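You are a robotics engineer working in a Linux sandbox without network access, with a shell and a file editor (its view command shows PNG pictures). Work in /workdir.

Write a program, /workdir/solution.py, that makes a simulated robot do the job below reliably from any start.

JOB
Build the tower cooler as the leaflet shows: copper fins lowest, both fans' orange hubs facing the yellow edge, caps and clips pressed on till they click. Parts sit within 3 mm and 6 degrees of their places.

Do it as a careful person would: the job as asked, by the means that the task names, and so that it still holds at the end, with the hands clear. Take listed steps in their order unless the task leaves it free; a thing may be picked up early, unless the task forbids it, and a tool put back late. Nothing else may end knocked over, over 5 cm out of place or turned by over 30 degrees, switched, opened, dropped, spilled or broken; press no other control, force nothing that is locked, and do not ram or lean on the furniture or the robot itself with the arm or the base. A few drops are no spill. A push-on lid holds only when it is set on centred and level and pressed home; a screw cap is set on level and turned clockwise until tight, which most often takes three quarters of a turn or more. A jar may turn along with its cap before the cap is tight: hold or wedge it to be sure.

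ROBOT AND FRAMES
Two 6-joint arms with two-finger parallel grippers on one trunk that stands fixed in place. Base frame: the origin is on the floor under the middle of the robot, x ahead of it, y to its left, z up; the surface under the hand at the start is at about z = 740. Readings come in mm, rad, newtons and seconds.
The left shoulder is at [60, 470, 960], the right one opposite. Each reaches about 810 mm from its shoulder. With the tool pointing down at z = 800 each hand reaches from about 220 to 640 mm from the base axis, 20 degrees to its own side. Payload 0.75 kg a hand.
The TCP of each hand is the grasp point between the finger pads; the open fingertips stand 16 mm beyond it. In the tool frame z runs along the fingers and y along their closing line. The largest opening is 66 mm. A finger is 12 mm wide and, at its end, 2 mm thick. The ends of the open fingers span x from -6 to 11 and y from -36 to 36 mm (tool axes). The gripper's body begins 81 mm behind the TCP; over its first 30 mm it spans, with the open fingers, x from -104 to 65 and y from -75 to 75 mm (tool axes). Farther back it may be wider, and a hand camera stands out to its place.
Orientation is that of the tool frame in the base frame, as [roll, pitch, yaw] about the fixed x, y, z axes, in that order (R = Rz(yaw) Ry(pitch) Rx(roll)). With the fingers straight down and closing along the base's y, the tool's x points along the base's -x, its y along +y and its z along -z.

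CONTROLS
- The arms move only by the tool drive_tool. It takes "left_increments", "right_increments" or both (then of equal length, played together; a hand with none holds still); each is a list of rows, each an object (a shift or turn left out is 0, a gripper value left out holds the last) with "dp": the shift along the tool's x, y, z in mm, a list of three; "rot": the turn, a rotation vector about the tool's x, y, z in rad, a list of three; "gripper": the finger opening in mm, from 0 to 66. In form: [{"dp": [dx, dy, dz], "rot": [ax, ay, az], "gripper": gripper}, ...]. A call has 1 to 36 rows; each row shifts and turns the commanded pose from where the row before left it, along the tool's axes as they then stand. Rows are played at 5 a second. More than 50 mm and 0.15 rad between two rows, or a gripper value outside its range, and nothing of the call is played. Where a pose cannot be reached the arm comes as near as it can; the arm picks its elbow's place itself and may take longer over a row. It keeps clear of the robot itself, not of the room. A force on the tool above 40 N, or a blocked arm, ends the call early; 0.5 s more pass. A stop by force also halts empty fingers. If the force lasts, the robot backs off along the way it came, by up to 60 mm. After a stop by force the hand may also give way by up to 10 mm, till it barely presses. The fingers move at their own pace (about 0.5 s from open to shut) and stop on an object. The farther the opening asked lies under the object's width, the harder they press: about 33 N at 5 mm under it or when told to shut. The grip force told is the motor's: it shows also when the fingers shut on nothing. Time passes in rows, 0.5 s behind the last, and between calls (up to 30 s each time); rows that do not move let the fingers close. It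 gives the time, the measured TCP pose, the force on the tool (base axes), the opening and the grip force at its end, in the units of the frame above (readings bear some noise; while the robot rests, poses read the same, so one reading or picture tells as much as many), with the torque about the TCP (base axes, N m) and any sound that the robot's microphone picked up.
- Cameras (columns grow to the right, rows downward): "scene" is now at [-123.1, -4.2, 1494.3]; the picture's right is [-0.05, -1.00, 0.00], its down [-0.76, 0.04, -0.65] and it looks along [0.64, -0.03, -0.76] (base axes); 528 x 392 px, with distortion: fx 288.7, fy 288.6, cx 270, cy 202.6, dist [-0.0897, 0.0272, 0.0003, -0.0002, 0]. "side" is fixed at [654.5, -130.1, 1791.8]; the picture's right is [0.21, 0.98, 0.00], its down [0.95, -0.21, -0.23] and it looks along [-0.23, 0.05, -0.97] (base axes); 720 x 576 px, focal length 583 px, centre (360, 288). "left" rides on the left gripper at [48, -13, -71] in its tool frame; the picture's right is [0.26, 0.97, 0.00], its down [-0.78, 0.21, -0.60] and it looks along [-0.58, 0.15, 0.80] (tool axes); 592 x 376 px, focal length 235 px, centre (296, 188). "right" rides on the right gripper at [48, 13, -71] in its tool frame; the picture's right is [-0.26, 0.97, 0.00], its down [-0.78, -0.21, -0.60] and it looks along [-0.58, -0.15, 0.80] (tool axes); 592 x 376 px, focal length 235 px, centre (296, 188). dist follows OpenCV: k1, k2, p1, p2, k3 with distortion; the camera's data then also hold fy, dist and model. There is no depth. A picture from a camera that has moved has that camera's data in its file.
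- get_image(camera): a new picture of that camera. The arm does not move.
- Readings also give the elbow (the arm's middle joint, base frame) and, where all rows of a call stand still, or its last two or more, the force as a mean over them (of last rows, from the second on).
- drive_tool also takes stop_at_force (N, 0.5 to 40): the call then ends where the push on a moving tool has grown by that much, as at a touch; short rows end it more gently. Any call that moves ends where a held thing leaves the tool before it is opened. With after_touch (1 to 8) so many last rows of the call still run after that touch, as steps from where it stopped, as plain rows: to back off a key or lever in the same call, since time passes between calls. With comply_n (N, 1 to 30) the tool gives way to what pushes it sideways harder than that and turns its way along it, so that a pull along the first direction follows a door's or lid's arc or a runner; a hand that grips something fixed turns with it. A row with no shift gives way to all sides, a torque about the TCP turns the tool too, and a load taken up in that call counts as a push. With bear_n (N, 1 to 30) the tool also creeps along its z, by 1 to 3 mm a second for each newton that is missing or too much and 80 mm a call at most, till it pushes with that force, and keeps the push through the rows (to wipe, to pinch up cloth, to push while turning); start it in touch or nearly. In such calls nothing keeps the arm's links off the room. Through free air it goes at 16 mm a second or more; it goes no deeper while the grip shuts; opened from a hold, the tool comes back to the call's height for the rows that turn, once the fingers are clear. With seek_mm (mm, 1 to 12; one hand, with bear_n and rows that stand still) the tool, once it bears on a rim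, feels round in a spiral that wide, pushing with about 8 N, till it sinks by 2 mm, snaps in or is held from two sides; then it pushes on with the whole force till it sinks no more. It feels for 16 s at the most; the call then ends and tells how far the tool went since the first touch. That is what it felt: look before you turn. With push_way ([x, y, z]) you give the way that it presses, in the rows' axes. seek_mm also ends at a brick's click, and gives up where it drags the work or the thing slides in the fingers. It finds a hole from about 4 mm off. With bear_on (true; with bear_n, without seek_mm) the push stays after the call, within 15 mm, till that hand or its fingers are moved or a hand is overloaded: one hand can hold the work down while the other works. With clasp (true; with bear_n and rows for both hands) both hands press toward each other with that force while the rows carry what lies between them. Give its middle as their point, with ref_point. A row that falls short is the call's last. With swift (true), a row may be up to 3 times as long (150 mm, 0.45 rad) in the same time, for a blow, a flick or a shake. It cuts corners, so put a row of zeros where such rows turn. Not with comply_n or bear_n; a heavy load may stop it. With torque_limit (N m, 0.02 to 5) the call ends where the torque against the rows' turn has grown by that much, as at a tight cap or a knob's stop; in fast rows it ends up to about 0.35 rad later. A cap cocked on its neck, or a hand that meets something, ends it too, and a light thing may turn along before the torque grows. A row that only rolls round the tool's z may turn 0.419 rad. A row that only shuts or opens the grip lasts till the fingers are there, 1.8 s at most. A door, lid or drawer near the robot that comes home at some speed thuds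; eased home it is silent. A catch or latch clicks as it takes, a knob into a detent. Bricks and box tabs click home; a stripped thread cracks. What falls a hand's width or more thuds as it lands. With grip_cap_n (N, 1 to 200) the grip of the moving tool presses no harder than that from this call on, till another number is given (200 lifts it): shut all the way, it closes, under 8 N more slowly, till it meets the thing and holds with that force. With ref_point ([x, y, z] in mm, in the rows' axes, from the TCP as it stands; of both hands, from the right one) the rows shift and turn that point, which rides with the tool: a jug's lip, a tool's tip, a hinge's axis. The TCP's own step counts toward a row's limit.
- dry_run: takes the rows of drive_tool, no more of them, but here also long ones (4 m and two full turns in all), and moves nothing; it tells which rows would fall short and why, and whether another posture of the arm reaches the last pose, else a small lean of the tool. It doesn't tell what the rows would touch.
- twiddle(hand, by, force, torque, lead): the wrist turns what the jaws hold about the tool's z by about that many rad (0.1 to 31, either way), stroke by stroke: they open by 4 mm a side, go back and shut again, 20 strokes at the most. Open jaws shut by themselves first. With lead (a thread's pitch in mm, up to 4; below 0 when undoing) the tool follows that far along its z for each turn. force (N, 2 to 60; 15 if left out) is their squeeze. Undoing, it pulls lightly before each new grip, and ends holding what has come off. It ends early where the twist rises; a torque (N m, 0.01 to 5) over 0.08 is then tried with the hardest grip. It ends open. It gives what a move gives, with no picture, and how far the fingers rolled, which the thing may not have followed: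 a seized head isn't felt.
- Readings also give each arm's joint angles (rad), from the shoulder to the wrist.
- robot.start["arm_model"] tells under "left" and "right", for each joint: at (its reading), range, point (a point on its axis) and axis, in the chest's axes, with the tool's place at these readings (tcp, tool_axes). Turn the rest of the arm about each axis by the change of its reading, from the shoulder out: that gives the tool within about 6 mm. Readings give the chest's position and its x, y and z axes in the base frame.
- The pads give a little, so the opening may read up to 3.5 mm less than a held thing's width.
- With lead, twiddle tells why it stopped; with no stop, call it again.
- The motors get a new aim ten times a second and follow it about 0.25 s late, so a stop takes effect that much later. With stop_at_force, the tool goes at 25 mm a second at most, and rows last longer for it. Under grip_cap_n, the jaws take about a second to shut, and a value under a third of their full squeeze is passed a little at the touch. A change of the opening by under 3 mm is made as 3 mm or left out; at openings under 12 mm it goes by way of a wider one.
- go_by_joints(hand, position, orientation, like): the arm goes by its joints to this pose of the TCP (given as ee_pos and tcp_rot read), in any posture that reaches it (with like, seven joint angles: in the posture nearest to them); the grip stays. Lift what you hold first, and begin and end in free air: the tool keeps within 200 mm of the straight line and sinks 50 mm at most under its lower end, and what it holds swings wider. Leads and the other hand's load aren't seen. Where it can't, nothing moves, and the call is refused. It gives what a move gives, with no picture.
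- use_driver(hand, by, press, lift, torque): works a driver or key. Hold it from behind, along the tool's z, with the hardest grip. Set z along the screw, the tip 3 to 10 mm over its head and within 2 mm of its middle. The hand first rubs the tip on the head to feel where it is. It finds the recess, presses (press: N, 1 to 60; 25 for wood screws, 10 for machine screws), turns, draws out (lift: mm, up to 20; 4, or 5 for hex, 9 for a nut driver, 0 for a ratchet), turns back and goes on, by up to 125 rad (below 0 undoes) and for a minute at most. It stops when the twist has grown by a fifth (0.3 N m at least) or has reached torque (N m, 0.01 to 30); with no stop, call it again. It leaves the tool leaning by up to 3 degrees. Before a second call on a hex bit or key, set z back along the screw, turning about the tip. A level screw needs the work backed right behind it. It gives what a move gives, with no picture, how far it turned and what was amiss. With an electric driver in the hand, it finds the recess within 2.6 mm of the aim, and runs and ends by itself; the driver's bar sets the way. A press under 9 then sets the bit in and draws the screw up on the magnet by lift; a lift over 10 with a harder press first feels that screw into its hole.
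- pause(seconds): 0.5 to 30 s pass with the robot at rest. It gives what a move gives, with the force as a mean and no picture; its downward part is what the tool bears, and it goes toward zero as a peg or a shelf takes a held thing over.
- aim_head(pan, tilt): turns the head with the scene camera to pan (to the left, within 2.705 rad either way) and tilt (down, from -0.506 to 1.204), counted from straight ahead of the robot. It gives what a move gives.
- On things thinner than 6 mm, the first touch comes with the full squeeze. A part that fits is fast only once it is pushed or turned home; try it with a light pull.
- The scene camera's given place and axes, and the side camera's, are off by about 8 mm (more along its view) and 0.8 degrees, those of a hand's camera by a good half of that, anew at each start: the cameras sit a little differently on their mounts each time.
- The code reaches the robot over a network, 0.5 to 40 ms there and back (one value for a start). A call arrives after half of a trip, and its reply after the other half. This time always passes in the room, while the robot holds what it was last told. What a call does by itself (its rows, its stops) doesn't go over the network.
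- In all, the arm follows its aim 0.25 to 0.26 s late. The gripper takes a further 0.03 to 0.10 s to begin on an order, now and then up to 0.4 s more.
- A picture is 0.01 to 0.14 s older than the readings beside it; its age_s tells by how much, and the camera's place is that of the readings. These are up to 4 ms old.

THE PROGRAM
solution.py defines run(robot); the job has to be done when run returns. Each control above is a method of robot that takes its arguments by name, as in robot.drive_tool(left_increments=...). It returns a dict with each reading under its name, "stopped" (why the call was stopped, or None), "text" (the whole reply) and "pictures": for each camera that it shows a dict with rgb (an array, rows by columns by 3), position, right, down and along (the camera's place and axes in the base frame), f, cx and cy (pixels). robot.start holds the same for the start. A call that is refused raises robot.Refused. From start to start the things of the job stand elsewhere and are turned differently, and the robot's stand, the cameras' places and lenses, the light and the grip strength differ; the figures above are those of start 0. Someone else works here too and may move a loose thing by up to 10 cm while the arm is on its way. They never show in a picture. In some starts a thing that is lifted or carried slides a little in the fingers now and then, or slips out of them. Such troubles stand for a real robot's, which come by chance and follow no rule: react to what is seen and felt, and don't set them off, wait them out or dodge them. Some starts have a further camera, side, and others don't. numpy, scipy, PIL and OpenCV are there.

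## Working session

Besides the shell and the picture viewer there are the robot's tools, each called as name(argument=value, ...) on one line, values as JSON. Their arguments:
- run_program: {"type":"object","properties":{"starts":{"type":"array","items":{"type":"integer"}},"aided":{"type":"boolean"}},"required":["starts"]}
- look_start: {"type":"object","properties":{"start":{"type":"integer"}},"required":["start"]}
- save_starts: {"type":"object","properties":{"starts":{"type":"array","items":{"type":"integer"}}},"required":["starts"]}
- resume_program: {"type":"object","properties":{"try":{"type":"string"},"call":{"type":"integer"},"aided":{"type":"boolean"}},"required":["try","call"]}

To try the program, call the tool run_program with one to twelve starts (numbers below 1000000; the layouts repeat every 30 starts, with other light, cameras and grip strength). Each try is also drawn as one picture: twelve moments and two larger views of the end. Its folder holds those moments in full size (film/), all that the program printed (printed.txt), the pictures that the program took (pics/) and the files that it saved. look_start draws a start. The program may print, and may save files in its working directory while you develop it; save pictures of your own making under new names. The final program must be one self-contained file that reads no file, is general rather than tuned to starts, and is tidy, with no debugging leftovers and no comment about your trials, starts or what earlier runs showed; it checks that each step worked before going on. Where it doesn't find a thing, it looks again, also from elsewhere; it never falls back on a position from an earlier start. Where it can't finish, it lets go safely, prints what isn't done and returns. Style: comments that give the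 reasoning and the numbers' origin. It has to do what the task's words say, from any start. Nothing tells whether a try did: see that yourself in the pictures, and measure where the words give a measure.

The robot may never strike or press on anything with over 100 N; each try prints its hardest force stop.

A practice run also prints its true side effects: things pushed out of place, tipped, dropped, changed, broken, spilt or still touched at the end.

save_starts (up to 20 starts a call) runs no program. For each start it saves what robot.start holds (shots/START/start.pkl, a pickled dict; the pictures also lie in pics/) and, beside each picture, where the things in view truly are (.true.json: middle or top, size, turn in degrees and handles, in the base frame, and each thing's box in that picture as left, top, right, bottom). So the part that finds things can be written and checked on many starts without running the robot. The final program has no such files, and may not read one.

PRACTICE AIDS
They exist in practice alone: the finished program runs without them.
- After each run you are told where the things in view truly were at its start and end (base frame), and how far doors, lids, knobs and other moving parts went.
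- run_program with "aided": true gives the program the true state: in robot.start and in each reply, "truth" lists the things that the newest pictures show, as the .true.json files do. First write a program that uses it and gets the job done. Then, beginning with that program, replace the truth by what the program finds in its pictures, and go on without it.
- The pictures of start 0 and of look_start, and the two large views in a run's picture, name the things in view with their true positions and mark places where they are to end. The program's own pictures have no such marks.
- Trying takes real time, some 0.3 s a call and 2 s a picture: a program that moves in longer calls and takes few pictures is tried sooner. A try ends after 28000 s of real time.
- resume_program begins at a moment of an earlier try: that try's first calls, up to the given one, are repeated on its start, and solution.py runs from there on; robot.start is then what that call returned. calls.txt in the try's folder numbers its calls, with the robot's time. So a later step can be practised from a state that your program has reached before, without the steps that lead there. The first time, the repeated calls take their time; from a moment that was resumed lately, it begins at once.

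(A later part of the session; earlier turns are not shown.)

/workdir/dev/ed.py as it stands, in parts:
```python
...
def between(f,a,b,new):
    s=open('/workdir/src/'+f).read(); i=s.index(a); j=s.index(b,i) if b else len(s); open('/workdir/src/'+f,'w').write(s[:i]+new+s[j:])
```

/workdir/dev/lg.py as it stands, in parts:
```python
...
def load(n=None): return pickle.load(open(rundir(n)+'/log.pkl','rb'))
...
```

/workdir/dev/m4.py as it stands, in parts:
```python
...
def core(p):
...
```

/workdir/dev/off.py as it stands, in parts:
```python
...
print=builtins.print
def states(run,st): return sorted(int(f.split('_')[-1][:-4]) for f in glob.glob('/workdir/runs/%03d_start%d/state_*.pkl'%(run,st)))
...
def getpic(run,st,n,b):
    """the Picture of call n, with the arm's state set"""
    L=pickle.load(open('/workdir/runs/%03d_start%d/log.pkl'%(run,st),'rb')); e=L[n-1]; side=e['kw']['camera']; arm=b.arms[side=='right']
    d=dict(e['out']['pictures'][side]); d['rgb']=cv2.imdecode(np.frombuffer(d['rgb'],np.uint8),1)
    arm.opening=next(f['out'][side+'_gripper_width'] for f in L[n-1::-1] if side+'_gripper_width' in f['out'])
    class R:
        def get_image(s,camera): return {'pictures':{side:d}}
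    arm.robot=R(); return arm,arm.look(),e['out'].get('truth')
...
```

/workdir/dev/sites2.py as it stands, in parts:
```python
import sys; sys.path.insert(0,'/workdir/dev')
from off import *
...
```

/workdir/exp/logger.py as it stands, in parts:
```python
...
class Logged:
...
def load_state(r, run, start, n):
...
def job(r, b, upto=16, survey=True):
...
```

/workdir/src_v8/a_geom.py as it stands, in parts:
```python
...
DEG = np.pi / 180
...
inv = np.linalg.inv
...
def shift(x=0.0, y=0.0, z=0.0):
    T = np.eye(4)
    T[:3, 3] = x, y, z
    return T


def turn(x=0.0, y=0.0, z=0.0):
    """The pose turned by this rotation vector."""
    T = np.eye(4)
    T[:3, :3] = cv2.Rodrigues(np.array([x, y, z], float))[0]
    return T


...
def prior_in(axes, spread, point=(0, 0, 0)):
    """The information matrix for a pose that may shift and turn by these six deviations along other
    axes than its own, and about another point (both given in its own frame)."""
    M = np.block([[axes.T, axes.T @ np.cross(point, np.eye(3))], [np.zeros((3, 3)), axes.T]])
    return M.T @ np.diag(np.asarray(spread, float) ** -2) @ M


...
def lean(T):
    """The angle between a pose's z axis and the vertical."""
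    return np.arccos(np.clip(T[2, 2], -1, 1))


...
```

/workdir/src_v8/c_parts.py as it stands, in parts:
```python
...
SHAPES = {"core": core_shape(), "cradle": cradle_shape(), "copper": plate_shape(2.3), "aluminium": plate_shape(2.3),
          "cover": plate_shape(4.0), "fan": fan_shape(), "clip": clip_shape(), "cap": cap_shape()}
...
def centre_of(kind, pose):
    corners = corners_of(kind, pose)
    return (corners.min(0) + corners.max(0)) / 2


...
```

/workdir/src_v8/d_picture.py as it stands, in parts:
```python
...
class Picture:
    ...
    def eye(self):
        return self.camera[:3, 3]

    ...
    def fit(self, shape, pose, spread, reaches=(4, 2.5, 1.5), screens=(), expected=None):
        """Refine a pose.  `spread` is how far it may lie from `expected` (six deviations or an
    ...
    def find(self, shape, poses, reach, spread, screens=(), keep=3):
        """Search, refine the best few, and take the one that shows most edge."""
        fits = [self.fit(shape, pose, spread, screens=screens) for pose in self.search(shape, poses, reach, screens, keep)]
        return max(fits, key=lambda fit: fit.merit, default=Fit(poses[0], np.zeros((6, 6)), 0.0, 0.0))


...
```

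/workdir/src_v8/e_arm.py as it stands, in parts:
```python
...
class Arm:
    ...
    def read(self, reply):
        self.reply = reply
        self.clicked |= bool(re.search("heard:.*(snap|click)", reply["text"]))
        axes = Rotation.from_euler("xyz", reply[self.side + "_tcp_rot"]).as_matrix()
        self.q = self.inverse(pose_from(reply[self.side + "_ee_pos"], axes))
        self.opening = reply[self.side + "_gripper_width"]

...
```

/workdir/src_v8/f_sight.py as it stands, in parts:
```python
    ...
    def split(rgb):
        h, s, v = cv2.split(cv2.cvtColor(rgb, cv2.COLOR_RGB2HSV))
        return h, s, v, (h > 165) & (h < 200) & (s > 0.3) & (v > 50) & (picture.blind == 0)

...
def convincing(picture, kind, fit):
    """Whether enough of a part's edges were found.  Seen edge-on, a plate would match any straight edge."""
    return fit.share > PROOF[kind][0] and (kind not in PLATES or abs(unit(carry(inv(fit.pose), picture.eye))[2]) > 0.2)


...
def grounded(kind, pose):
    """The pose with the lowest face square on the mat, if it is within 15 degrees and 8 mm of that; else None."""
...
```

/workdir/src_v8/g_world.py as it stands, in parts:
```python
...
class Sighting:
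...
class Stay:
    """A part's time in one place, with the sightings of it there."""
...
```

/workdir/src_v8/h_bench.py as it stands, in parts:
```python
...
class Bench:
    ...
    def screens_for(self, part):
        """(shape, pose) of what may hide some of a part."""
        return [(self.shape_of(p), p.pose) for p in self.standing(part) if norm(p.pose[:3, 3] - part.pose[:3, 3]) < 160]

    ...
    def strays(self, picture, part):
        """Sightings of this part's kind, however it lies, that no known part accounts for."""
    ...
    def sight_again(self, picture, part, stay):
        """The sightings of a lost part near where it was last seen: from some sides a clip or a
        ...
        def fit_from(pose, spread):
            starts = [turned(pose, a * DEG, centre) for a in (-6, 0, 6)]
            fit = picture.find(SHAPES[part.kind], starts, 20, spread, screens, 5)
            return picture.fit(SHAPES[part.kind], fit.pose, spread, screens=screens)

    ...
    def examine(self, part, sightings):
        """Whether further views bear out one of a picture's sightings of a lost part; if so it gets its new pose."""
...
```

View /workdir/v/a.png

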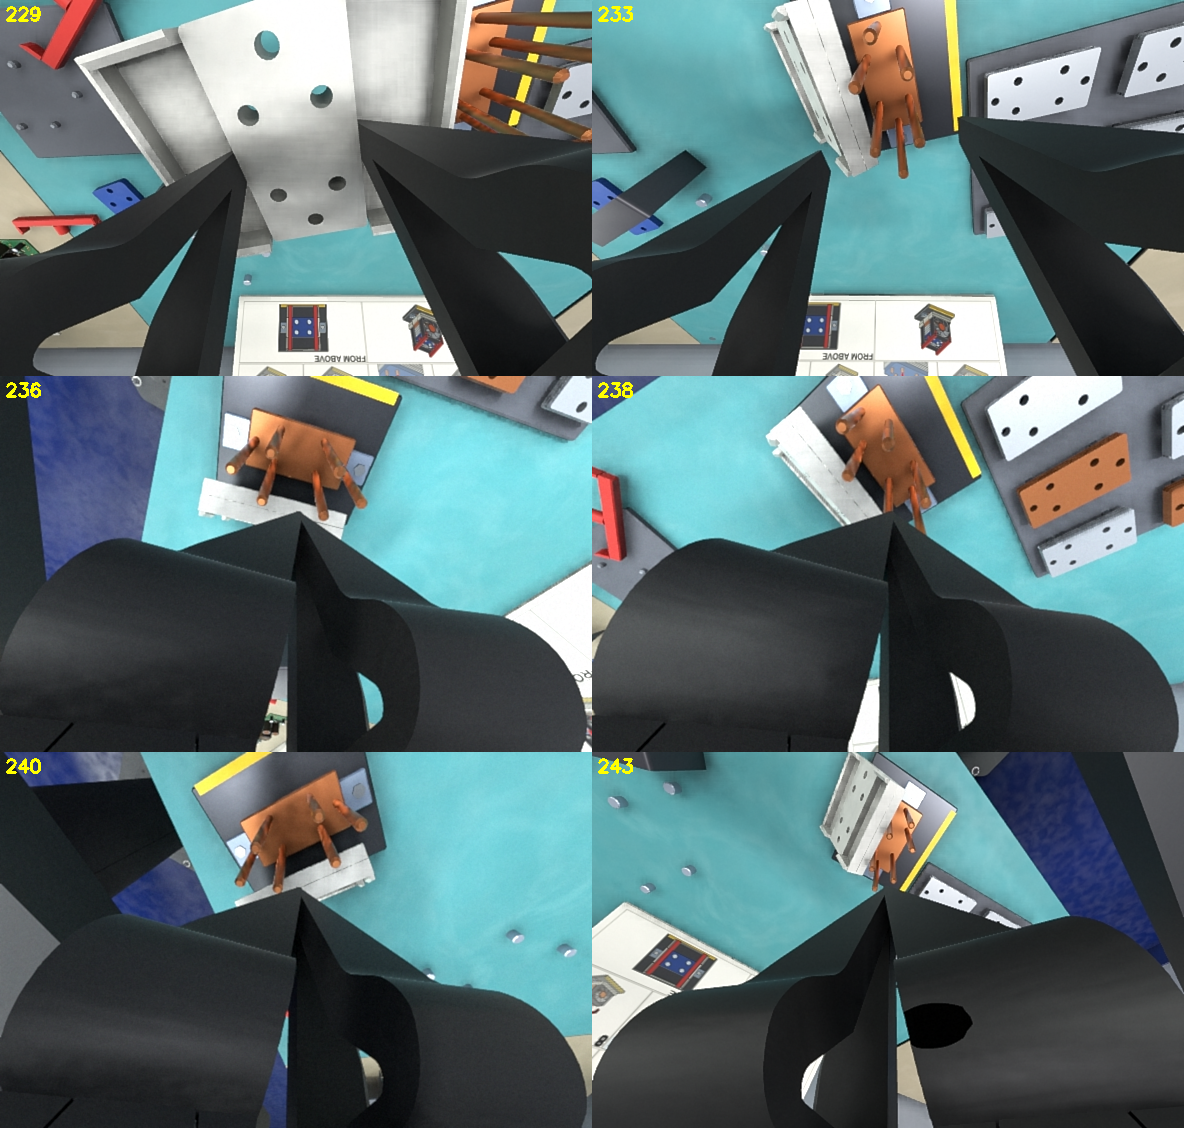

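```bash
cd /workdir && grep -n "def find" -A32 src/d_picture.py | cut -c1-180; grep -n "def consensus" -A24 src/g_world.py | cut -c1-180; grep -n "def cradle_shape" -A22 src/c_parts.py | cut -c1-180; cat > dev/x1.py <<'E'
import sys; sys.path.insert(0,'/workdir/dev')
from off import *
b=load_state(None,54,1,410); part=Stay('cradle',shift(360,-50,800))
c=centre_of('cradle',np.eye(4)); true=shift(362,-51,790)@turn(z=14*DEG)@turn(x=62*DEG)@shift(*-c)
for n in (233,236,243,245,247,251,253):
    try: arm,pic,tr=getpic(54,1,n,b)
    except Exception as e: print(n,'-'); continue
    f=pic.find(SHAPES['cradle'],[true],12,(15,15,15,.15,.15,.15),[(b.tower,b.core.pose)]); f=pic.fit(SHAPES['cradle'],f.pose,(15,15,15,.15,.15,.15),screens=[(b.tower,b.core.pose)])
    t=time.process_time(); ss=b.strays(pic,part)
    print(n,'true: %.2f seen %d'%(f.share,f.seen),centre_of('cradle',f.pose).round(),round(lean(f.pose)/DEG),'| strays %.1fs'%(time.process_time()-t),[(round(s.share,2),centre_of('cradle',s.pose).round().tolist(),round(lean(s.pose)/DEG)) for s in ss])
E
python dev/x1.py | cut -c1-260
```

```text
167:    def find(self, shape, poses, reach, spread, screens=(), keep=3):
168-        """Search, refine the best few, and take the one that shows most edge."""
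169-        fits = [self.fit(shape, pose, spread, screens=screens) for pose in self.search(shape, poses, reach, screens, keep)]
170-        return max(fits, key=lambda fit: fit.merit, default=Fit(poses[0], np.zeros((6, 6)), 0.0, 0.0))
171-
172-
173-def camera_mount(shots, nominal):
174-    """The camera's true pose in the tool frame, from where the dark fingers appear in these (picture's
175-    data, opening).  The mount is off by about 4.5 mm and 0.45 degrees, which is much for a grasp."""
176-    views, pose = [(Picture(data, nominal), finger_shape(opening)) for data, opening in shots], np.eye(4)
177-
178-    def outline(picture, fingers):
179-        eye, e, rim = carry(inv(pose), picture.eye), picture.edges_of(fingers, pose), Shape()
180-        sides = [((eye - e[:, :3]) * e[:, k:k + 3]).sum(1) > 0 for k in (6, 9)]
181-        rim.edges = e[sides[0] != sides[1]]
182-        return rim
183-
184-    for reach, pitch in ((16, 1.6), (3, 0.6)):
185-        ticks = np.arange(-reach, reach + 0.01, pitch)
186-        slides, contrast = lattice(ticks, ticks, ticks), 0
187-        for picture, fingers in views:
188-            e, bright = outline(picture, fingers).edges, cv2.GaussianBlur(np.log(picture.image.sum(2) + 30), (0, 0), 1.5)
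189-            _, normals, J = picture.linearise(e, pose)
190-            outward = 2 * pitch * normals * np.sign((J[:, :3] * (e[:, 6:9] + e[:, 9:12])).sum(1))[:, None]
191-            pixels = picture.project(carry(pose, e[:, :3]) + slides[:, None])
192-            contrast += np.clip(picture.at(bright, pixels + outward) - picture.at(bright, pixels - outward), -0.5, 0.7).mean(1)
193-        pose = shift(*slides[contrast.argmax()]) @ pose
194-    known, expected = prior_in(np.eye(3), (5, 5, 5, 0.006, 0.006, 0.006)), np.eye(4)
195-    for picture, fingers in views:      # each picture adds to what the others have told
196-        fit = picture.fit(outline(picture, fingers), pose, known, expected=expected)
197-        known, expected, pose = known + fit.info, fit.pose, fit.pose
198-        print("   mount", round(fit.share, 2), offset(np.eye(4), pose) * (1, 1, 1, 57, 57, 57))
199-    return inv(pose) @ nominal
140:def consensus(views):
141-    """The stay on which most views of one part agree, however it may lie.  A view is a list of
142-    the sightings that one picture allows; its poorer ones count for less."""
143-    stays, worth = [], {s: s.merit / max(other.merit for other in view) - 0.7 for view in views for s in view}
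144-    for seed in list(worth)[::-1]:
145-        axis = seed.pose[:3, 2]
146-        stay = Stay(seed.kind, seed.pose, [max(view, key=lambda s: s.pose[:3, 2] @ axis + worth[s]) for view in views if view])
147-        stay.lay(stay.pose, False)
148-        adjust([], [stay])
149-        stay.sightings = [s for s in stay.sightings if s.misfit < 50]
150-        adjust([], [stay])
151-        stays.append(stay)
152-    return max(stays, key=lambda stay: sum(map(worth.get, stay.sightings)) + 0.1 * stay.evidence - stay.sunken)
153-
154-
155-def grouped(sightings, gate):
156-    """Sightings of one kind that agree within gate(kind) become one stay."""
157-    stays = []
158-    for s in sorted(sightings, key=lambda s: -s.share):
159-        pose = s.pose
160-        if s.kind != "clip":        # along the line of sight to the height at which it should be
161-            eye, height = (s.arm.pose_at(s.q) @ s.arm.mount)[:3, 3], Stay(s.kind, pose).rest[2, 3]
162-            pose = shift(*eye + (pose[:3, 3] - eye) * (height - eye[2]) / (pose[2, 3] - eye[2])) @ turn(z=heading(pose))
163-        period = 2 * np.pi if s.kind in ("core", "clip") else np.pi
164-        near = [(norm(stay.pose[:2, 3] - pose[:2, 3]), k) for k, stay in enumerate(stays) if stay.kind == s.kind
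40:def cradle_shape():
41-    s = Shape(3.0).prism(rectangle(-44.1, 44.1, -51, 51), 0, POCKET_FLOOR, weights=(0.6, 0.6, 0))
42-    s.prism(rectangle(-44.1, 44.1, -22.1, 22.1, 2.2), POCKET_FLOOR, CRADLE_DECK, weights=(0.3, 0, 1))
43-    for flip in (np.eye(4), turn(z=np.pi)):
44-        for wall, rim in (((-44.1, 44.1, 48.1, 51), (-44.1, 44.1, 49.6, 51)),
45-                          ((40.5, 44.1, 24.8, 48.1), (42.5, 44.1, 24.8, 48.1)),
46-                          ((-44.1, -40.5, 24.8, 48.1), (-44.1, -42.5, 24.8, 48.1))):
47-            s.prism(rectangle(*wall), POCKET_FLOOR, 17.5, frame=flip, weights=(0, 0, 0))
48-            s.prism(rectangle(*wall), 17.5, 22, rectangle(*rim), flip, weights=(0.3, 0, 0.3))
49-    return drilled(s, CRADLE_DECK)
50-
51-
52-def plate_shape(corner):
53-    s = Shape().prism(rectangle(-40.05, 40.05, -22.05, 22.05, corner), 0, PLATE, weights=(0.5, 0.3, 1))
54-    return drilled(drilled(s, PLATE), 0, turn(x=np.pi))
55-
56-
57-def fan_shape():
58-    """From above only the short edges tell where a fan is along its length, so they count more."""
59-    s = Shape().prism(rectangle(-40, 40, -40, 40, 4), -12.5, 12.5, frame=FAN_FACE, weights=(1, 3, 1))
60-    for face in (FAN_FACE, FAN_FACE @ turn(y=np.pi)):
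61-        s.mark(circle(0, 0, 38, 40), 12.5, face, 0.5)
62-    return s.mark(circle(0, 0, 13, 24), 12.5, FAN_FACE)
233 true: 0.72 seen 210 [361. -50. 790.] 62 | strays 13.7s []
236 true: 0.68 seen 35 [364. -52. 792.] 58 | strays 3.1s []
243 true: 0.80 seen 320 [361. -50. 792.] 62 | strays 12.3s [(0.73, [348.0, -30.0, 792.0], 91)]
245 true: 0.79 seen 126 [359. -49. 795.] 62 | strays 1.2s [(0.83, [447.0, 122.0, 806.0], 45)]
247 true: 0.67 seen 237 [361. -49. 792.] 64 | strays 6.0s [(0.83, [361.0, -26.0, 814.0], 91)]
251 true: 0.74 seen 181 [360. -50. 792.] 62 | strays 1.6s []
253 true: 0.77 seen 205 [361. -50. 791.] 63 | strays 4.8s [(0.92, [348.0, -29.0, 812.0], 93)]
```

```bash
cd /workdir && cat exp/stress.py exp/e80.py | cut -c1-220; grep -n "merit" src/d_picture.py | head -4; grep -n "def grounded" -A12 src/*.py | cut -c1-190; cat dev/drops2.py | cut -c1-200
```

```text
def run(robot):
    r = Logged(robot); b = Builder(r)
    rng = np.random.default_rng(int(abs(robot.start['left_ee_pos'][0]) * 1000) + SEED)
    steps = {12 + int(rng.integers(2)), 14 + int(rng.integers(2)), 8 + int(rng.integers(4)), 1 + int(rng.integers(7))}
    if rng.random() < 0.6: steps.add(0)
    real = Arm.drive
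    def drive(s, aims, grip=None, delay=0, **o):
        if s.load is not None and len(b.built) in steps and len(aims) > 9 and s.load.kind == STEPS[len(b.built)][0] and grip is None:
            steps.discard(len(b.built)); k = max(1, int(len(aims) * rng.uniform(0.1, 0.65)))
            real(s, aims[:k]); load = s.load; s.load = None
            print('DROP', load.kind, (s.pose @ s.grasp)[:3, 3].round())
            real(s, [s.aim] * 4, min(66, s.opening + 14)); s.load = load
            raise Trouble('the %s was let fall' % load.kind)
        return real(s, aims, grip, delay, **o)
    Arm.drive = drive
    job(r, b)
SEED = 2
def run(robot):
    r=Logged(robot); import glob
    n0=max(n for n in [int(f.split('_')[-1][:-4]) for f in glob.glob('/workdir/runs/042_start16/state_*.pkl')] if n<=700)
    b=load_state(r,42,16,n0); resync(b,42,16,n0,702); r.n=702
    part=[p for p in b.loose if p.kind=='fan'][0]; b.take_away(part); part.pose=shift(480,78,884); b.lost.append(part)
    job(r,b,14,survey=False)
10:        self.merit = share * seen ** 0.3    # of two poses that fit alike, the one that explains more is right
93:        """Offsets and merits of the three strongest colour steps along each normal."""
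105:        merit = peaks ** 3 / (peaks ** 3 + self.faint ** 3) * np.sqrt(peaks / (peaks[:, :1] + 1e-6))
106:        return np.take_along_axis(places, best, 1), merit
src/f_sight.py:192:def grounded(kind, pose):
src/f_sight.py-193-    """The pose with the lowest face square on the mat, if it is within 15 degrees and 8 mm of that; else None."""
src/f_sight.py-194-    up = pose[2, :3]
src/f_sight.py-195-    square = pose @ turn(*np.cross(np.sign(up) * (np.abs(up) > np.cos(15 * DEG)), up))
src/f_sight.py-196-    square = shift(*(centre_of(kind, pose) - centre_of(kind, square))[:2], TABLE - corners_of(kind, square)[:, 2].min()) @ square
src/f_sight.py-197-    near = np.abs(up).max() > np.cos(15 * DEG) and abs(centre_of(kind, square) - centre_of(kind, pose))[2] < 8
src/f_sight.py-198-    return square if near and kind != "clip" else None
src/f_sight.py-199-
src/f_sight.py-200-
src/f_sight.py-201-def cap_merit(picture, fit):
src/f_sight.py-202-    """From above, a cap on its side is nearly a square.  But its highlights run along its
src/f_sight.py-203-    axis, and its open end is dark."""
src/f_sight.py-204-    pose, eye = fit.pose, carry(inv(fit.pose), picture.eye) - (0, 0, 6)
"""drops2.py RUN...: every natural loss of a load: where released, where it came to rest"""
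import sys,re,os,glob,pickle,numpy as np
NAME={'cooler core':'core','fan cradle':'cradle','copper fin pack':'copper','aluminium fin pack':'aluminium','top cover':'cover','cooler fan':'fan','pipe cap':'cap','fan clip':'clip'}
nr=0
for n in map(int,sys.argv[1:]):
  for d in sorted(glob.glob('/workdir/runs/%03d_start*'%n)):
    if not os.path.exists(d+'/log.pkl'): continue
    L=pickle.load(open(d+'/log.pkl','rb')); kind={}; forced={}; nr+=1
    for l in open(d+'/debug.txt'):
        m=re.match(r' *(\d+) +pick (\w+)',l)
        if m: kind[int(m[1])]=m[2]
        m=re.match(r' *(\d+) DROP (\w+)',l)
        if m: forced[int(m[1])+1]=m[2]
    clock={e['n']:e['out'].get('clock') for e in L}
    for i,e in enumerate(L):
        o=e['out']; nat=bool(o.get('stopped') and 'left the tool' in o['stopped'])
        if nat or e['n'] in forced:
            k=max([c for c in kind if c<=e["n"]] or [0]); kind[0]="core"; h='left' if 'left_increments' in e['kw'] else 'right'
            if kind[k]=='core': continue
            p=np.array(o[h+'_ee_pos'])
            before=[t for f in L[max(0,i-3):i] for t in f['out'].get('truth') or [] if NAME.get(t['name'])==kind[k]]
            T=[t for f in L[i+2:i+4] for t in f['out'].get('truth') or [] if NAME.get(t['name'])==kind[k] and not any(np.abs(np.subtract(t['centre'],u['centre'])).max()<2 for u in before)]
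            t=T[-1] if T else None
            dt=(o.get('clock') or 0)-(clock.get(k) or 0)
            print('NAT' if nat else 'for',n,d.split('start')[-1],e['n'],kind[k],'+%d'%(e['n']-k),'%.0fs'%dt,p.round().astype(int).tolist(),'->',t and ([int(v) for v in t['centre']],t['tilt'],int(np.hy
print(nr,'runs')
```

```bash
cd /workdir && python - <<'E'
exec(open('/workdir/dev/ed.py').read())
between('h_bench.py','''        screens, centre, found = self.screens_for(stay)''','''    def examine(''','''        def fit_turned(x, y):
            fit = fit_from(stay.pose @ shift(*centre) @ turn(x * DEG, y * DEG) @ shift(*-centre), (15, 15, 15, 0.15, 0.15, 0.15))
            square = grounded(part.kind, fit.pose)
            if square is not None:      # that is how most things come to rest, so it is believed if it fits about as well
                other = fit_from(square, prior_in(inv(square)[:3, :3], (15, 15, 2, 0.008, 0.008, 0.15)))
                fit = other if other.share > fit.share - 0.04 else fit
            return fit if convincing(picture, part.kind, fit) and fit.seen > 50 else None

        screens, centre, fits = self.screens_for(stay) if part is not self.core else (), centre_of(part.kind, np.eye(4)), []
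        for roll in {"clip": (0, 90, 180, 270), "cradle": (0, 180)}.get(part.kind, (0,)):
            fits += filter(None, [fit_turned(0, roll)])
            if part.kind not in ("core", "clip") and not any(fit.share > 0.85 and fit.seen > 150 for fit in fits):
                # What leans on something may have been taken for upright, or the other way round.
                leaning = filter(None, (fit_turned(x, roll + y) for x, y in ((30, 0), (-30, 0), (0, 30), (0, -30))))
                fits += sorted(leaning, key=lambda fit: fit.merit)[-1:]
        return [Sighting(picture, part.kind, fit, screens) for fit in fits]

''')
E
cat >> dev/x1.py <<'E'
    if ss:
        t=time.process_time(); again=b.sight_again(pic,part,Stay('cradle',ss[0].pose))
        print('     again %.1fs'%(time.process_time()-t),[(round(s.share,2),round(s.merit,2),centre_of('cradle',s.pose).round().tolist(),round(lean(s.pose)/DEG)) for s in again])
E
python dev/x1.py | grep -B1 again | cut -c1-300
cat > exp/e91.py <<'E'
def run(robot):
    r=Logged(robot); b=load_state(r,54,1,410)
    job(r,b,1,survey=False)
E
./mk.sh exp/e91.py
```

```text
243 true: 0.80 seen 320 [361. -50. 792.] 62 | strays 13.1s [(0.73, [348.0, -30.0, 792.0], 91)]
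     again 1.2s [(0.8, 4.0, [335.0, -33.0, 787.0], 91)]
245 true: 0.79 seen 126 [359. -49. 795.] 62 | strays 1.2s [(0.83, [447.0, 122.0, 806.0], 45)]
     again 1.1s []
247 true: 0.67 seen 237 [361. -49. 792.] 64 | strays 6.1s [(0.83, [361.0, -26.0, 814.0], 91)]
     again 1.0s [(0.88, 3.4, [362.0, -26.0, 810.0], 91), (0.82, 3.16, [361.0, -22.0, 810.0], 89)]
--
253 true: 0.77 seen 205 [361. -50. 791.] 63 | strays 4.4s [(0.92, [348.0, -29.0, 812.0], 93)]
     again 1.0s [(0.77, 3.8, [361.0, -50.0, 791.0], 62), (0.79, 2.7, [353.0, -48.0, 820.0], 90)]
```

resume_program(try="054_start1", call=410, aided=true)

```text
start 1: the program ran to its end; ended at 1307 s after 174 calls; force stops 0; side effects: none; picture: runs/055_start1/film.png
truly, at the start (base frame, mm): cooler core middle [597.0, -41.0, 796.0], turned 175.0 degrees; fan cradle middle [335.0, -31.0, 751.0], turned 8.0 degrees; copper fin pack middle [442.0, 138.0, 759.0], turned -76.0 degrees; copper fin pack middle [489.0, 261.0, 759.0], turned -76.0 degrees; aluminium fin pack middle [343.0, 225.0, 759.0], turned -76.0 degrees; aluminium fin pack middle [515.0, 156.0, 759.0], turned -76.0 degrees; aluminium fin pack middle [369.0, 120.0, 759.0], turned -76.0 degrees; aluminium fin pack middle [416.0, 243.0, 759.0], turned -76.0 degrees; top cover middle [463.0, 16.0, 744.0], turned 15.0 degrees; cooler fan middle [469.0, -147.0, 780.0], turned -164.0 degrees; cooler fan middle [338.0, -442.0, 780.0], turned -17.0 degrees; pipe cap middle [590.0, -176.0, 746.0], turned -111.0 degrees; pipe cap middle [558.0, -265.0, 746.0], turned 145.0 degrees; pipe cap middle [497.0, -221.0, 746.0], turned -50.0 degrees; pipe cap middle [660.0, -212.0, 746.0], turned 79.0 degrees; fan clip middle [313.0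, -286.0, 754.0], turned 38.0 degrees
truly, at the end (base frame, mm): cooler core middle [359.0, -1.0, 796.0], turned -166.0 degrees; fan cradle middle [362.0, -51.0, 790.0], turned 14.0 degrees; copper fin pack middle [442.0, 138.0, 759.0], turned -76.0 degrees; copper fin pack middle [489.0, 261.0, 759.0], turned -76.0 degrees; aluminium fin pack middle [343.0, 225.0, 759.0], turned -76.0 degrees; aluminium fin pack middle [515.0, 156.0, 759.0], turned -76.0 degrees; aluminium fin pack middle [369.0, 120.0, 759.0], turned -76.0 degrees; aluminium fin pack middle [416.0, 243.0, 759.0], turned -76.0 degrees; top cover middle [511.0, -331.0, 744.0], turned 20.0 degrees; cooler fan middle [462.0, -240.0, 780.0], turned -60.0 degrees; cooler fan middle [338.0, -442.0, 780.0], turned -17.0 degrees; pipe cap middle [590.0, -176.0, 746.0], turned -111.0 degrees; pipe cap middle [558.0, -265.0, 746.0], turned 145.0 degrees; pipe cap middle [497.0, -221.0, 746.0], turned -50.0 degrees; pipe cap middle [660.0, -212.0, 746.0], turned 79.0 degrees; fan clip middle [313.0, -286.0, 754.0], turned 38.0 degrees
578 FAIL no cradle can be found that lies fit for a grip
584 built 0 cpu 223
```

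```bash
cd /workdir && sed -n 1,91p src/d_picture.py | cut -c1-190; sed -n 1,34p src/f_sight.py | cut -c1-190; grep -n "def look" -A14 src/e_arm.py | cut -c1-190;  grep -n "def viewpoint" -A22 src/e_arm.py | cut -c1-190; grep -n "def lattice" -A5 src/a_geom.py; grep -n "def turn" -A4 src/a_geom.py; grep -n "def ring" -A6 src/*.py | cut -c1-190
```

```text
# ======================================================================================
# Pictures: a shape's pose is found by laying its edges on the picture's edges.
# ======================================================================================
class Fit:
    """A pose, how well the picture pins it down (information matrix, in its own axes), the
    share of its visible edges that were found, and how much edge was visible."""

    def __init__(self, pose, info, share, seen):
        self.pose, self.info, self.share, self.seen = pose, info, share, seen
        self.merit = share * seen ** 0.3    # of two poses that fit alike, the one that explains more is right


class Picture:
    """A hand camera's picture.  Poses go in and out in the frame in which `camera` is given."""

    def __init__(self, data, camera):
        self.rgb = np.asarray(data["rgb"])
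        self.focal = float(data["f"])
        self.centre = np.array([data["cx"], data["cy"]], float) - 0.5
        self.size = np.array(self.rgb.shape[1::-1])
        self.camera = camera
        self.blind = np.zeros(self.rgb.shape[:2], np.uint8)
        self.arm = self.q = None    # who took it, and at which joint readings

    def image(self):
        return cv2.GaussianBlur(self.rgb.astype(np.float32), (0, 0), 0.6)

    def slopes(self):
        return [cv2.Sobel(self.image, -1, *d) / 8 for d in ((1, 0), (0, 1))]

    def faint(self):
        """The least slope that counts as an edge.  Most of a picture is plain, so the median measures the grain."""
        return max(4.0, 3.5 * float(np.median(norm(self.slopes[0][::3, ::3], axis=2))))

    @property
    def eye(self):
        return self.camera[:3, 3]

    def project(self, points):
        X = (np.asarray(points, float) - self.eye) @ self.camera[:3, :3]
        return X[..., :2] / np.maximum(X[..., 2:], 1.0) * self.focal + self.centre

    def on_plane(self, pixels, z):
        """Where the rays through these pixels meet the level z."""
        p = (np.asarray(pixels, float) - self.centre) / self.focal
        rays = np.concatenate([p, np.ones_like(p[..., :1])], -1) @ self.camera[:3, :3].T
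        return self.eye + rays * (z - self.eye[2]) / np.minimum(rays[..., 2:], -1e-3)

    def at(self, layer, pixels):
        p = np.clip(np.rint(pixels), 0, self.size - 1).astype(int)
        return layer[p[..., 1], p[..., 0]]

    def shows(self, pixels):
        return ((pixels > 2) & (pixels < self.size - 3)).all(-1) & (self.at(self.blind, pixels) == 0)

    def outline(self, shape, pose, grow=0):
        """A mask of where a shape appears."""
        mask = np.zeros_like(self.blind)
        for _, _, corners in shape.solids:
            X = carry(pose, corners)
            X = X[(X - self.eye) @ self.camera[:3, 2] > 2]
            if len(X) > 2:
                hull = cv2.convexHull(np.rint(np.clip(self.project(X), -2e4, 2e4)).astype(np.int32))
                cv2.fillConvexPoly(mask, hull, 1)
        return cv2.dilate(mask, np.ones((2 * grow + 1,) * 2, np.uint8))

    def edges_of(self, shape, pose, screens=(), whole=False):
        """The shape's edge points that face the camera and aren't behind a screen (shape, pose);
        unless whole, only those in the clear part of the picture."""
        e = shape.seen_from(carry(inv(pose), self.eye))
        if not whole:
            e = e[self.shows(self.project(carry(pose, e[:, :3])))]
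        for other, other_pose in screens:
            back = inv(other_pose)
            e = e[~other.hides(carry(back, self.eye), carry(back @ pose, e[:, :3]), 0.6)]
        return e

    def linearise(self, e, pose):
        """Pixels, normals, and the pixels' motion along the normals per motion of the pose."""
        T = inv(self.camera) @ pose
        X = carry(T, e[:, :3])
        X[:, 2] = np.maximum(X[:, 2], 1.0)
        pixels = self.project(carry(pose, e[:, :3]))
        along = unit(self.project(carry(pose, e[:, :3] + 0.1 * e[:, 3:6])) - pixels)
        normals = np.c_[along[:, 1], -along[:, 0]]
        g = self.focal / X[:, 2:] * np.c_[normals, -(normals * X[:, :2]).sum(1) / X[:, 2]] @ T[:3, :3]
        return pixels, normals, np.c_[g, np.cross(e[:, :3], g)]

# ======================================================================================
# Sighting parts anywhere in a picture: colours propose, edges decide.
# ======================================================================================
MAT = np.array([83.0, 142.0, 148.0])    # the mat's usual colour serves as the white balance


@functools.lru_cache(1)
def colours(picture):
    """Masks by name.  Hue is in degrees, saturation runs to 1 and value to 255."""
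    def split(rgb):
        h, s, v = cv2.split(cv2.cvtColor(rgb, cv2.COLOR_RGB2HSV))
        return h, s, v, (h > 165) & (h < 200) & (s > 0.3) & (v > 50) & (picture.blind == 0)

    rgb = picture.image
    mat = split(rgb)[3]
    if mat.sum() > 1500:
        rgb = (rgb * MAT / np.median(rgb[mat], axis=0)).astype(np.float32)
    h, s, v, mat = split(rgb)
    warmth = (rgb[..., 0] - rgb[..., 2]) / (v + 1)
    copper = (h >= 11) & (h < 34) & (s > 0.38) & (v > 45)
    dark = (v < 55) | ((v < 110) & (s < 0.3))
    return {"mat": mat, "copper": copper, "dark": dark, "frame": dark | copper,
            "red": ((h > 340) | (h < 11)) & (s > 0.35) & (v > 45),
            "yellow": (h > 38) & (h < 75) & (s > 0.42) & (v > 110),
            "blue": (h > 208) & (h < 245) & (s > 0.42) & (v > 55),
            "pale": (v > 125) & (s < 0.25) & (warmth < 0.1)}


def ring(x, y, z):
    points = lattice(np.linspace(-x, x, 6), np.linspace(-y, y, 5), z)
    return points[(np.abs(points[:, 0]) == x) | (np.abs(points[:, 1]) == y)]


def plate_paint(colour):
245:    def look(self):
246-        data = self.robot.get_image(camera=self.side)["pictures"][self.side]
247-        self.q = self.inverse(camera_pose(data) @ inv(self.told_mount))
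248-        picture = Picture(data, self.pose @ self.mount)
249-        picture.blind = picture.outline(finger_shape(self.opening), self.pose, 3)
250-        picture.arm, picture.q = self, self.q
251-        return picture
252-
253-    def viewpoint(self, target, distance, yaw=None, pitch=0.0, floor=CRUISE):
254-        """A pose that shows `target` in the clear band above the fingers, as nearly as wished."""
255-        outward = np.arctan2(*(np.asarray(target[:2]) - self.shoulder[:2])[::-1])
256-        ray = self.mount[:3, :3] @ unit([0.0, -0.46, 1.0])
257-        for more in np.arange(0, 60, 5) * DEG:
258-            for share in (1.0, 0.6, 0.3, 0.0):
259-                T = pointing_down(outward + share * wrap((outward if yaw is None else yaw) - outward), pitch + more)
253:    def viewpoint(self, target, distance, yaw=None, pitch=0.0, floor=CRUISE):
254-        """A pose that shows `target` in the clear band above the fingers, as nearly as wished."""
255-        outward = np.arctan2(*(np.asarray(target[:2]) - self.shoulder[:2])[::-1])
256-        ray = self.mount[:3, :3] @ unit([0.0, -0.46, 1.0])
257-        for more in np.arange(0, 60, 5) * DEG:
258-            for share in (1.0, 0.6, 0.3, 0.0):
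259-                T = pointing_down(outward + share * wrap((outward if yaw is None else yaw) - outward), pitch + more)
260-                sight = T[:3, :3] @ ray
261-                T[:3, 3] = target - distance * sight - T[:3, :3] @ self.mount[:3, 3]
262-                T[:3, 3] += sight * max(0.0, floor - self.lowest(T)) / sight[2]
263-                if self.reaches(T, 3):
264-                    return T
265-        return None
66:def lattice(xs, ys, zs):
67-    return np.stack(np.meshgrid(xs, ys, zs), -1).reshape(-1, 3).astype(float)
68-
69-
70-def heading(T, axis=0):
71-    return np.arctan2(T[1, axis], T[0, axis])
37:def turn(x=0.0, y=0.0, z=0.0):
38-    """The pose turned by this rotation vector."""
39-    T = np.eye(4)
40-    T[:3, :3] = cv2.Rodrigues(np.array([x, y, z], float))[0]
41-    return T
src/f_sight.py:29:def ring(x, y, z):
src/f_sight.py-30-    points = lattice(np.linspace(-x, x, 6), np.linspace(-y, y, 5), z)
src/f_sight.py-31-    return points[(np.abs(points[:, 0]) == x) | (np.abs(points[:, 1]) == y)]
src/f_sight.py-32-
src/f_sight.py-33-
src/f_sight.py-34-def plate_paint(colour):
src/f_sight.py-35-    return [(colour, True, lattice((-34, -25, -8, 8, 25, 34), (-16, -5, 5, 16), PLATE)), (colour, False, ring(47, 29, 4))]
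```

```bash
cd /workdir && cat > dev/episodes.py <<'E'
"""episodes.py RUN...: collect the pictures taken right after each drop, with the truth -> /tmp/episodes.pkl"""
import sys; sys.path.insert(0,'/workdir/dev')
from off import *
import re
out=[]
for run in map(int,sys.argv[1:]):
  for d in sorted(glob.glob('/workdir/runs/%03d_start*'%run)):
    if not os.path.exists(d+'/log.pkl'): continue
    st=int(d.split('start')[-1]); L=pickle.load(open(d+'/log.pkl','rb')); txt=open(d+'/debug.txt').read().split('\n')
    if not L or L[0]['n']!=1: continue
    ex=[(int(m[1]),m[2]) for m in (re.match(r' *(\d+) +examine (\w+)',l) for l in txt) if m]
    acts=[int(m[1]) for m in (re.match(r' *(\d+) +(pick|push along|roll up|DROP|load|STEP|measure (?!core)|hauled)',l) for l in txt) if m]
    last=-99
    for n,kind in ex:
        if kind in ('cap','core'): continue
        a=max([c for c in acts if c<n] or [0]); z=min([c for c in acts if c>=n] or [10**6])
        if a==last: continue
        last=a
        calls=[e for e in L if a<e['n']<z and e['name']=='get_image' and e['kw']['camera']!='scene']
        pics=[]
        for e in calls:
            side=e['kw']['camera']; op=next(f['out'][side+'_gripper_width'] for f in L[e['n']-1::-1] if side+'_gripper_width' in f['out'])
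            if op<3: pics.append((e['n'],side,op,e['out']['pictures'][side]))
        tr=[t for e in L if a+3<e['n']<=z for t in e['out'].get('truth') or () if e['name']=='get_image']
        s=[k for k in states(run,st) if k<=n]
        if len(pics)>=3 and s: out.append(dict(run=run,st=st,n=n,kind=kind,state=s[-1],pics=pics[:6],truth={(t['name'],*[round(v/4) for v in t['centre']]):t for t in tr}))
pickle.dump(out,open('/tmp/episodes.pkl','wb')); print(len(out),collections.Counter(e['kind'] for e in out))
E
python dev/episodes.py 46 47 48 49 50 51 52 53 54 | tail -3
```

```text
110 Counter({'fan': 33, 'clip': 27, 'aluminium': 19, 'cradle': 15, 'copper': 14, 'cover': 2})
```

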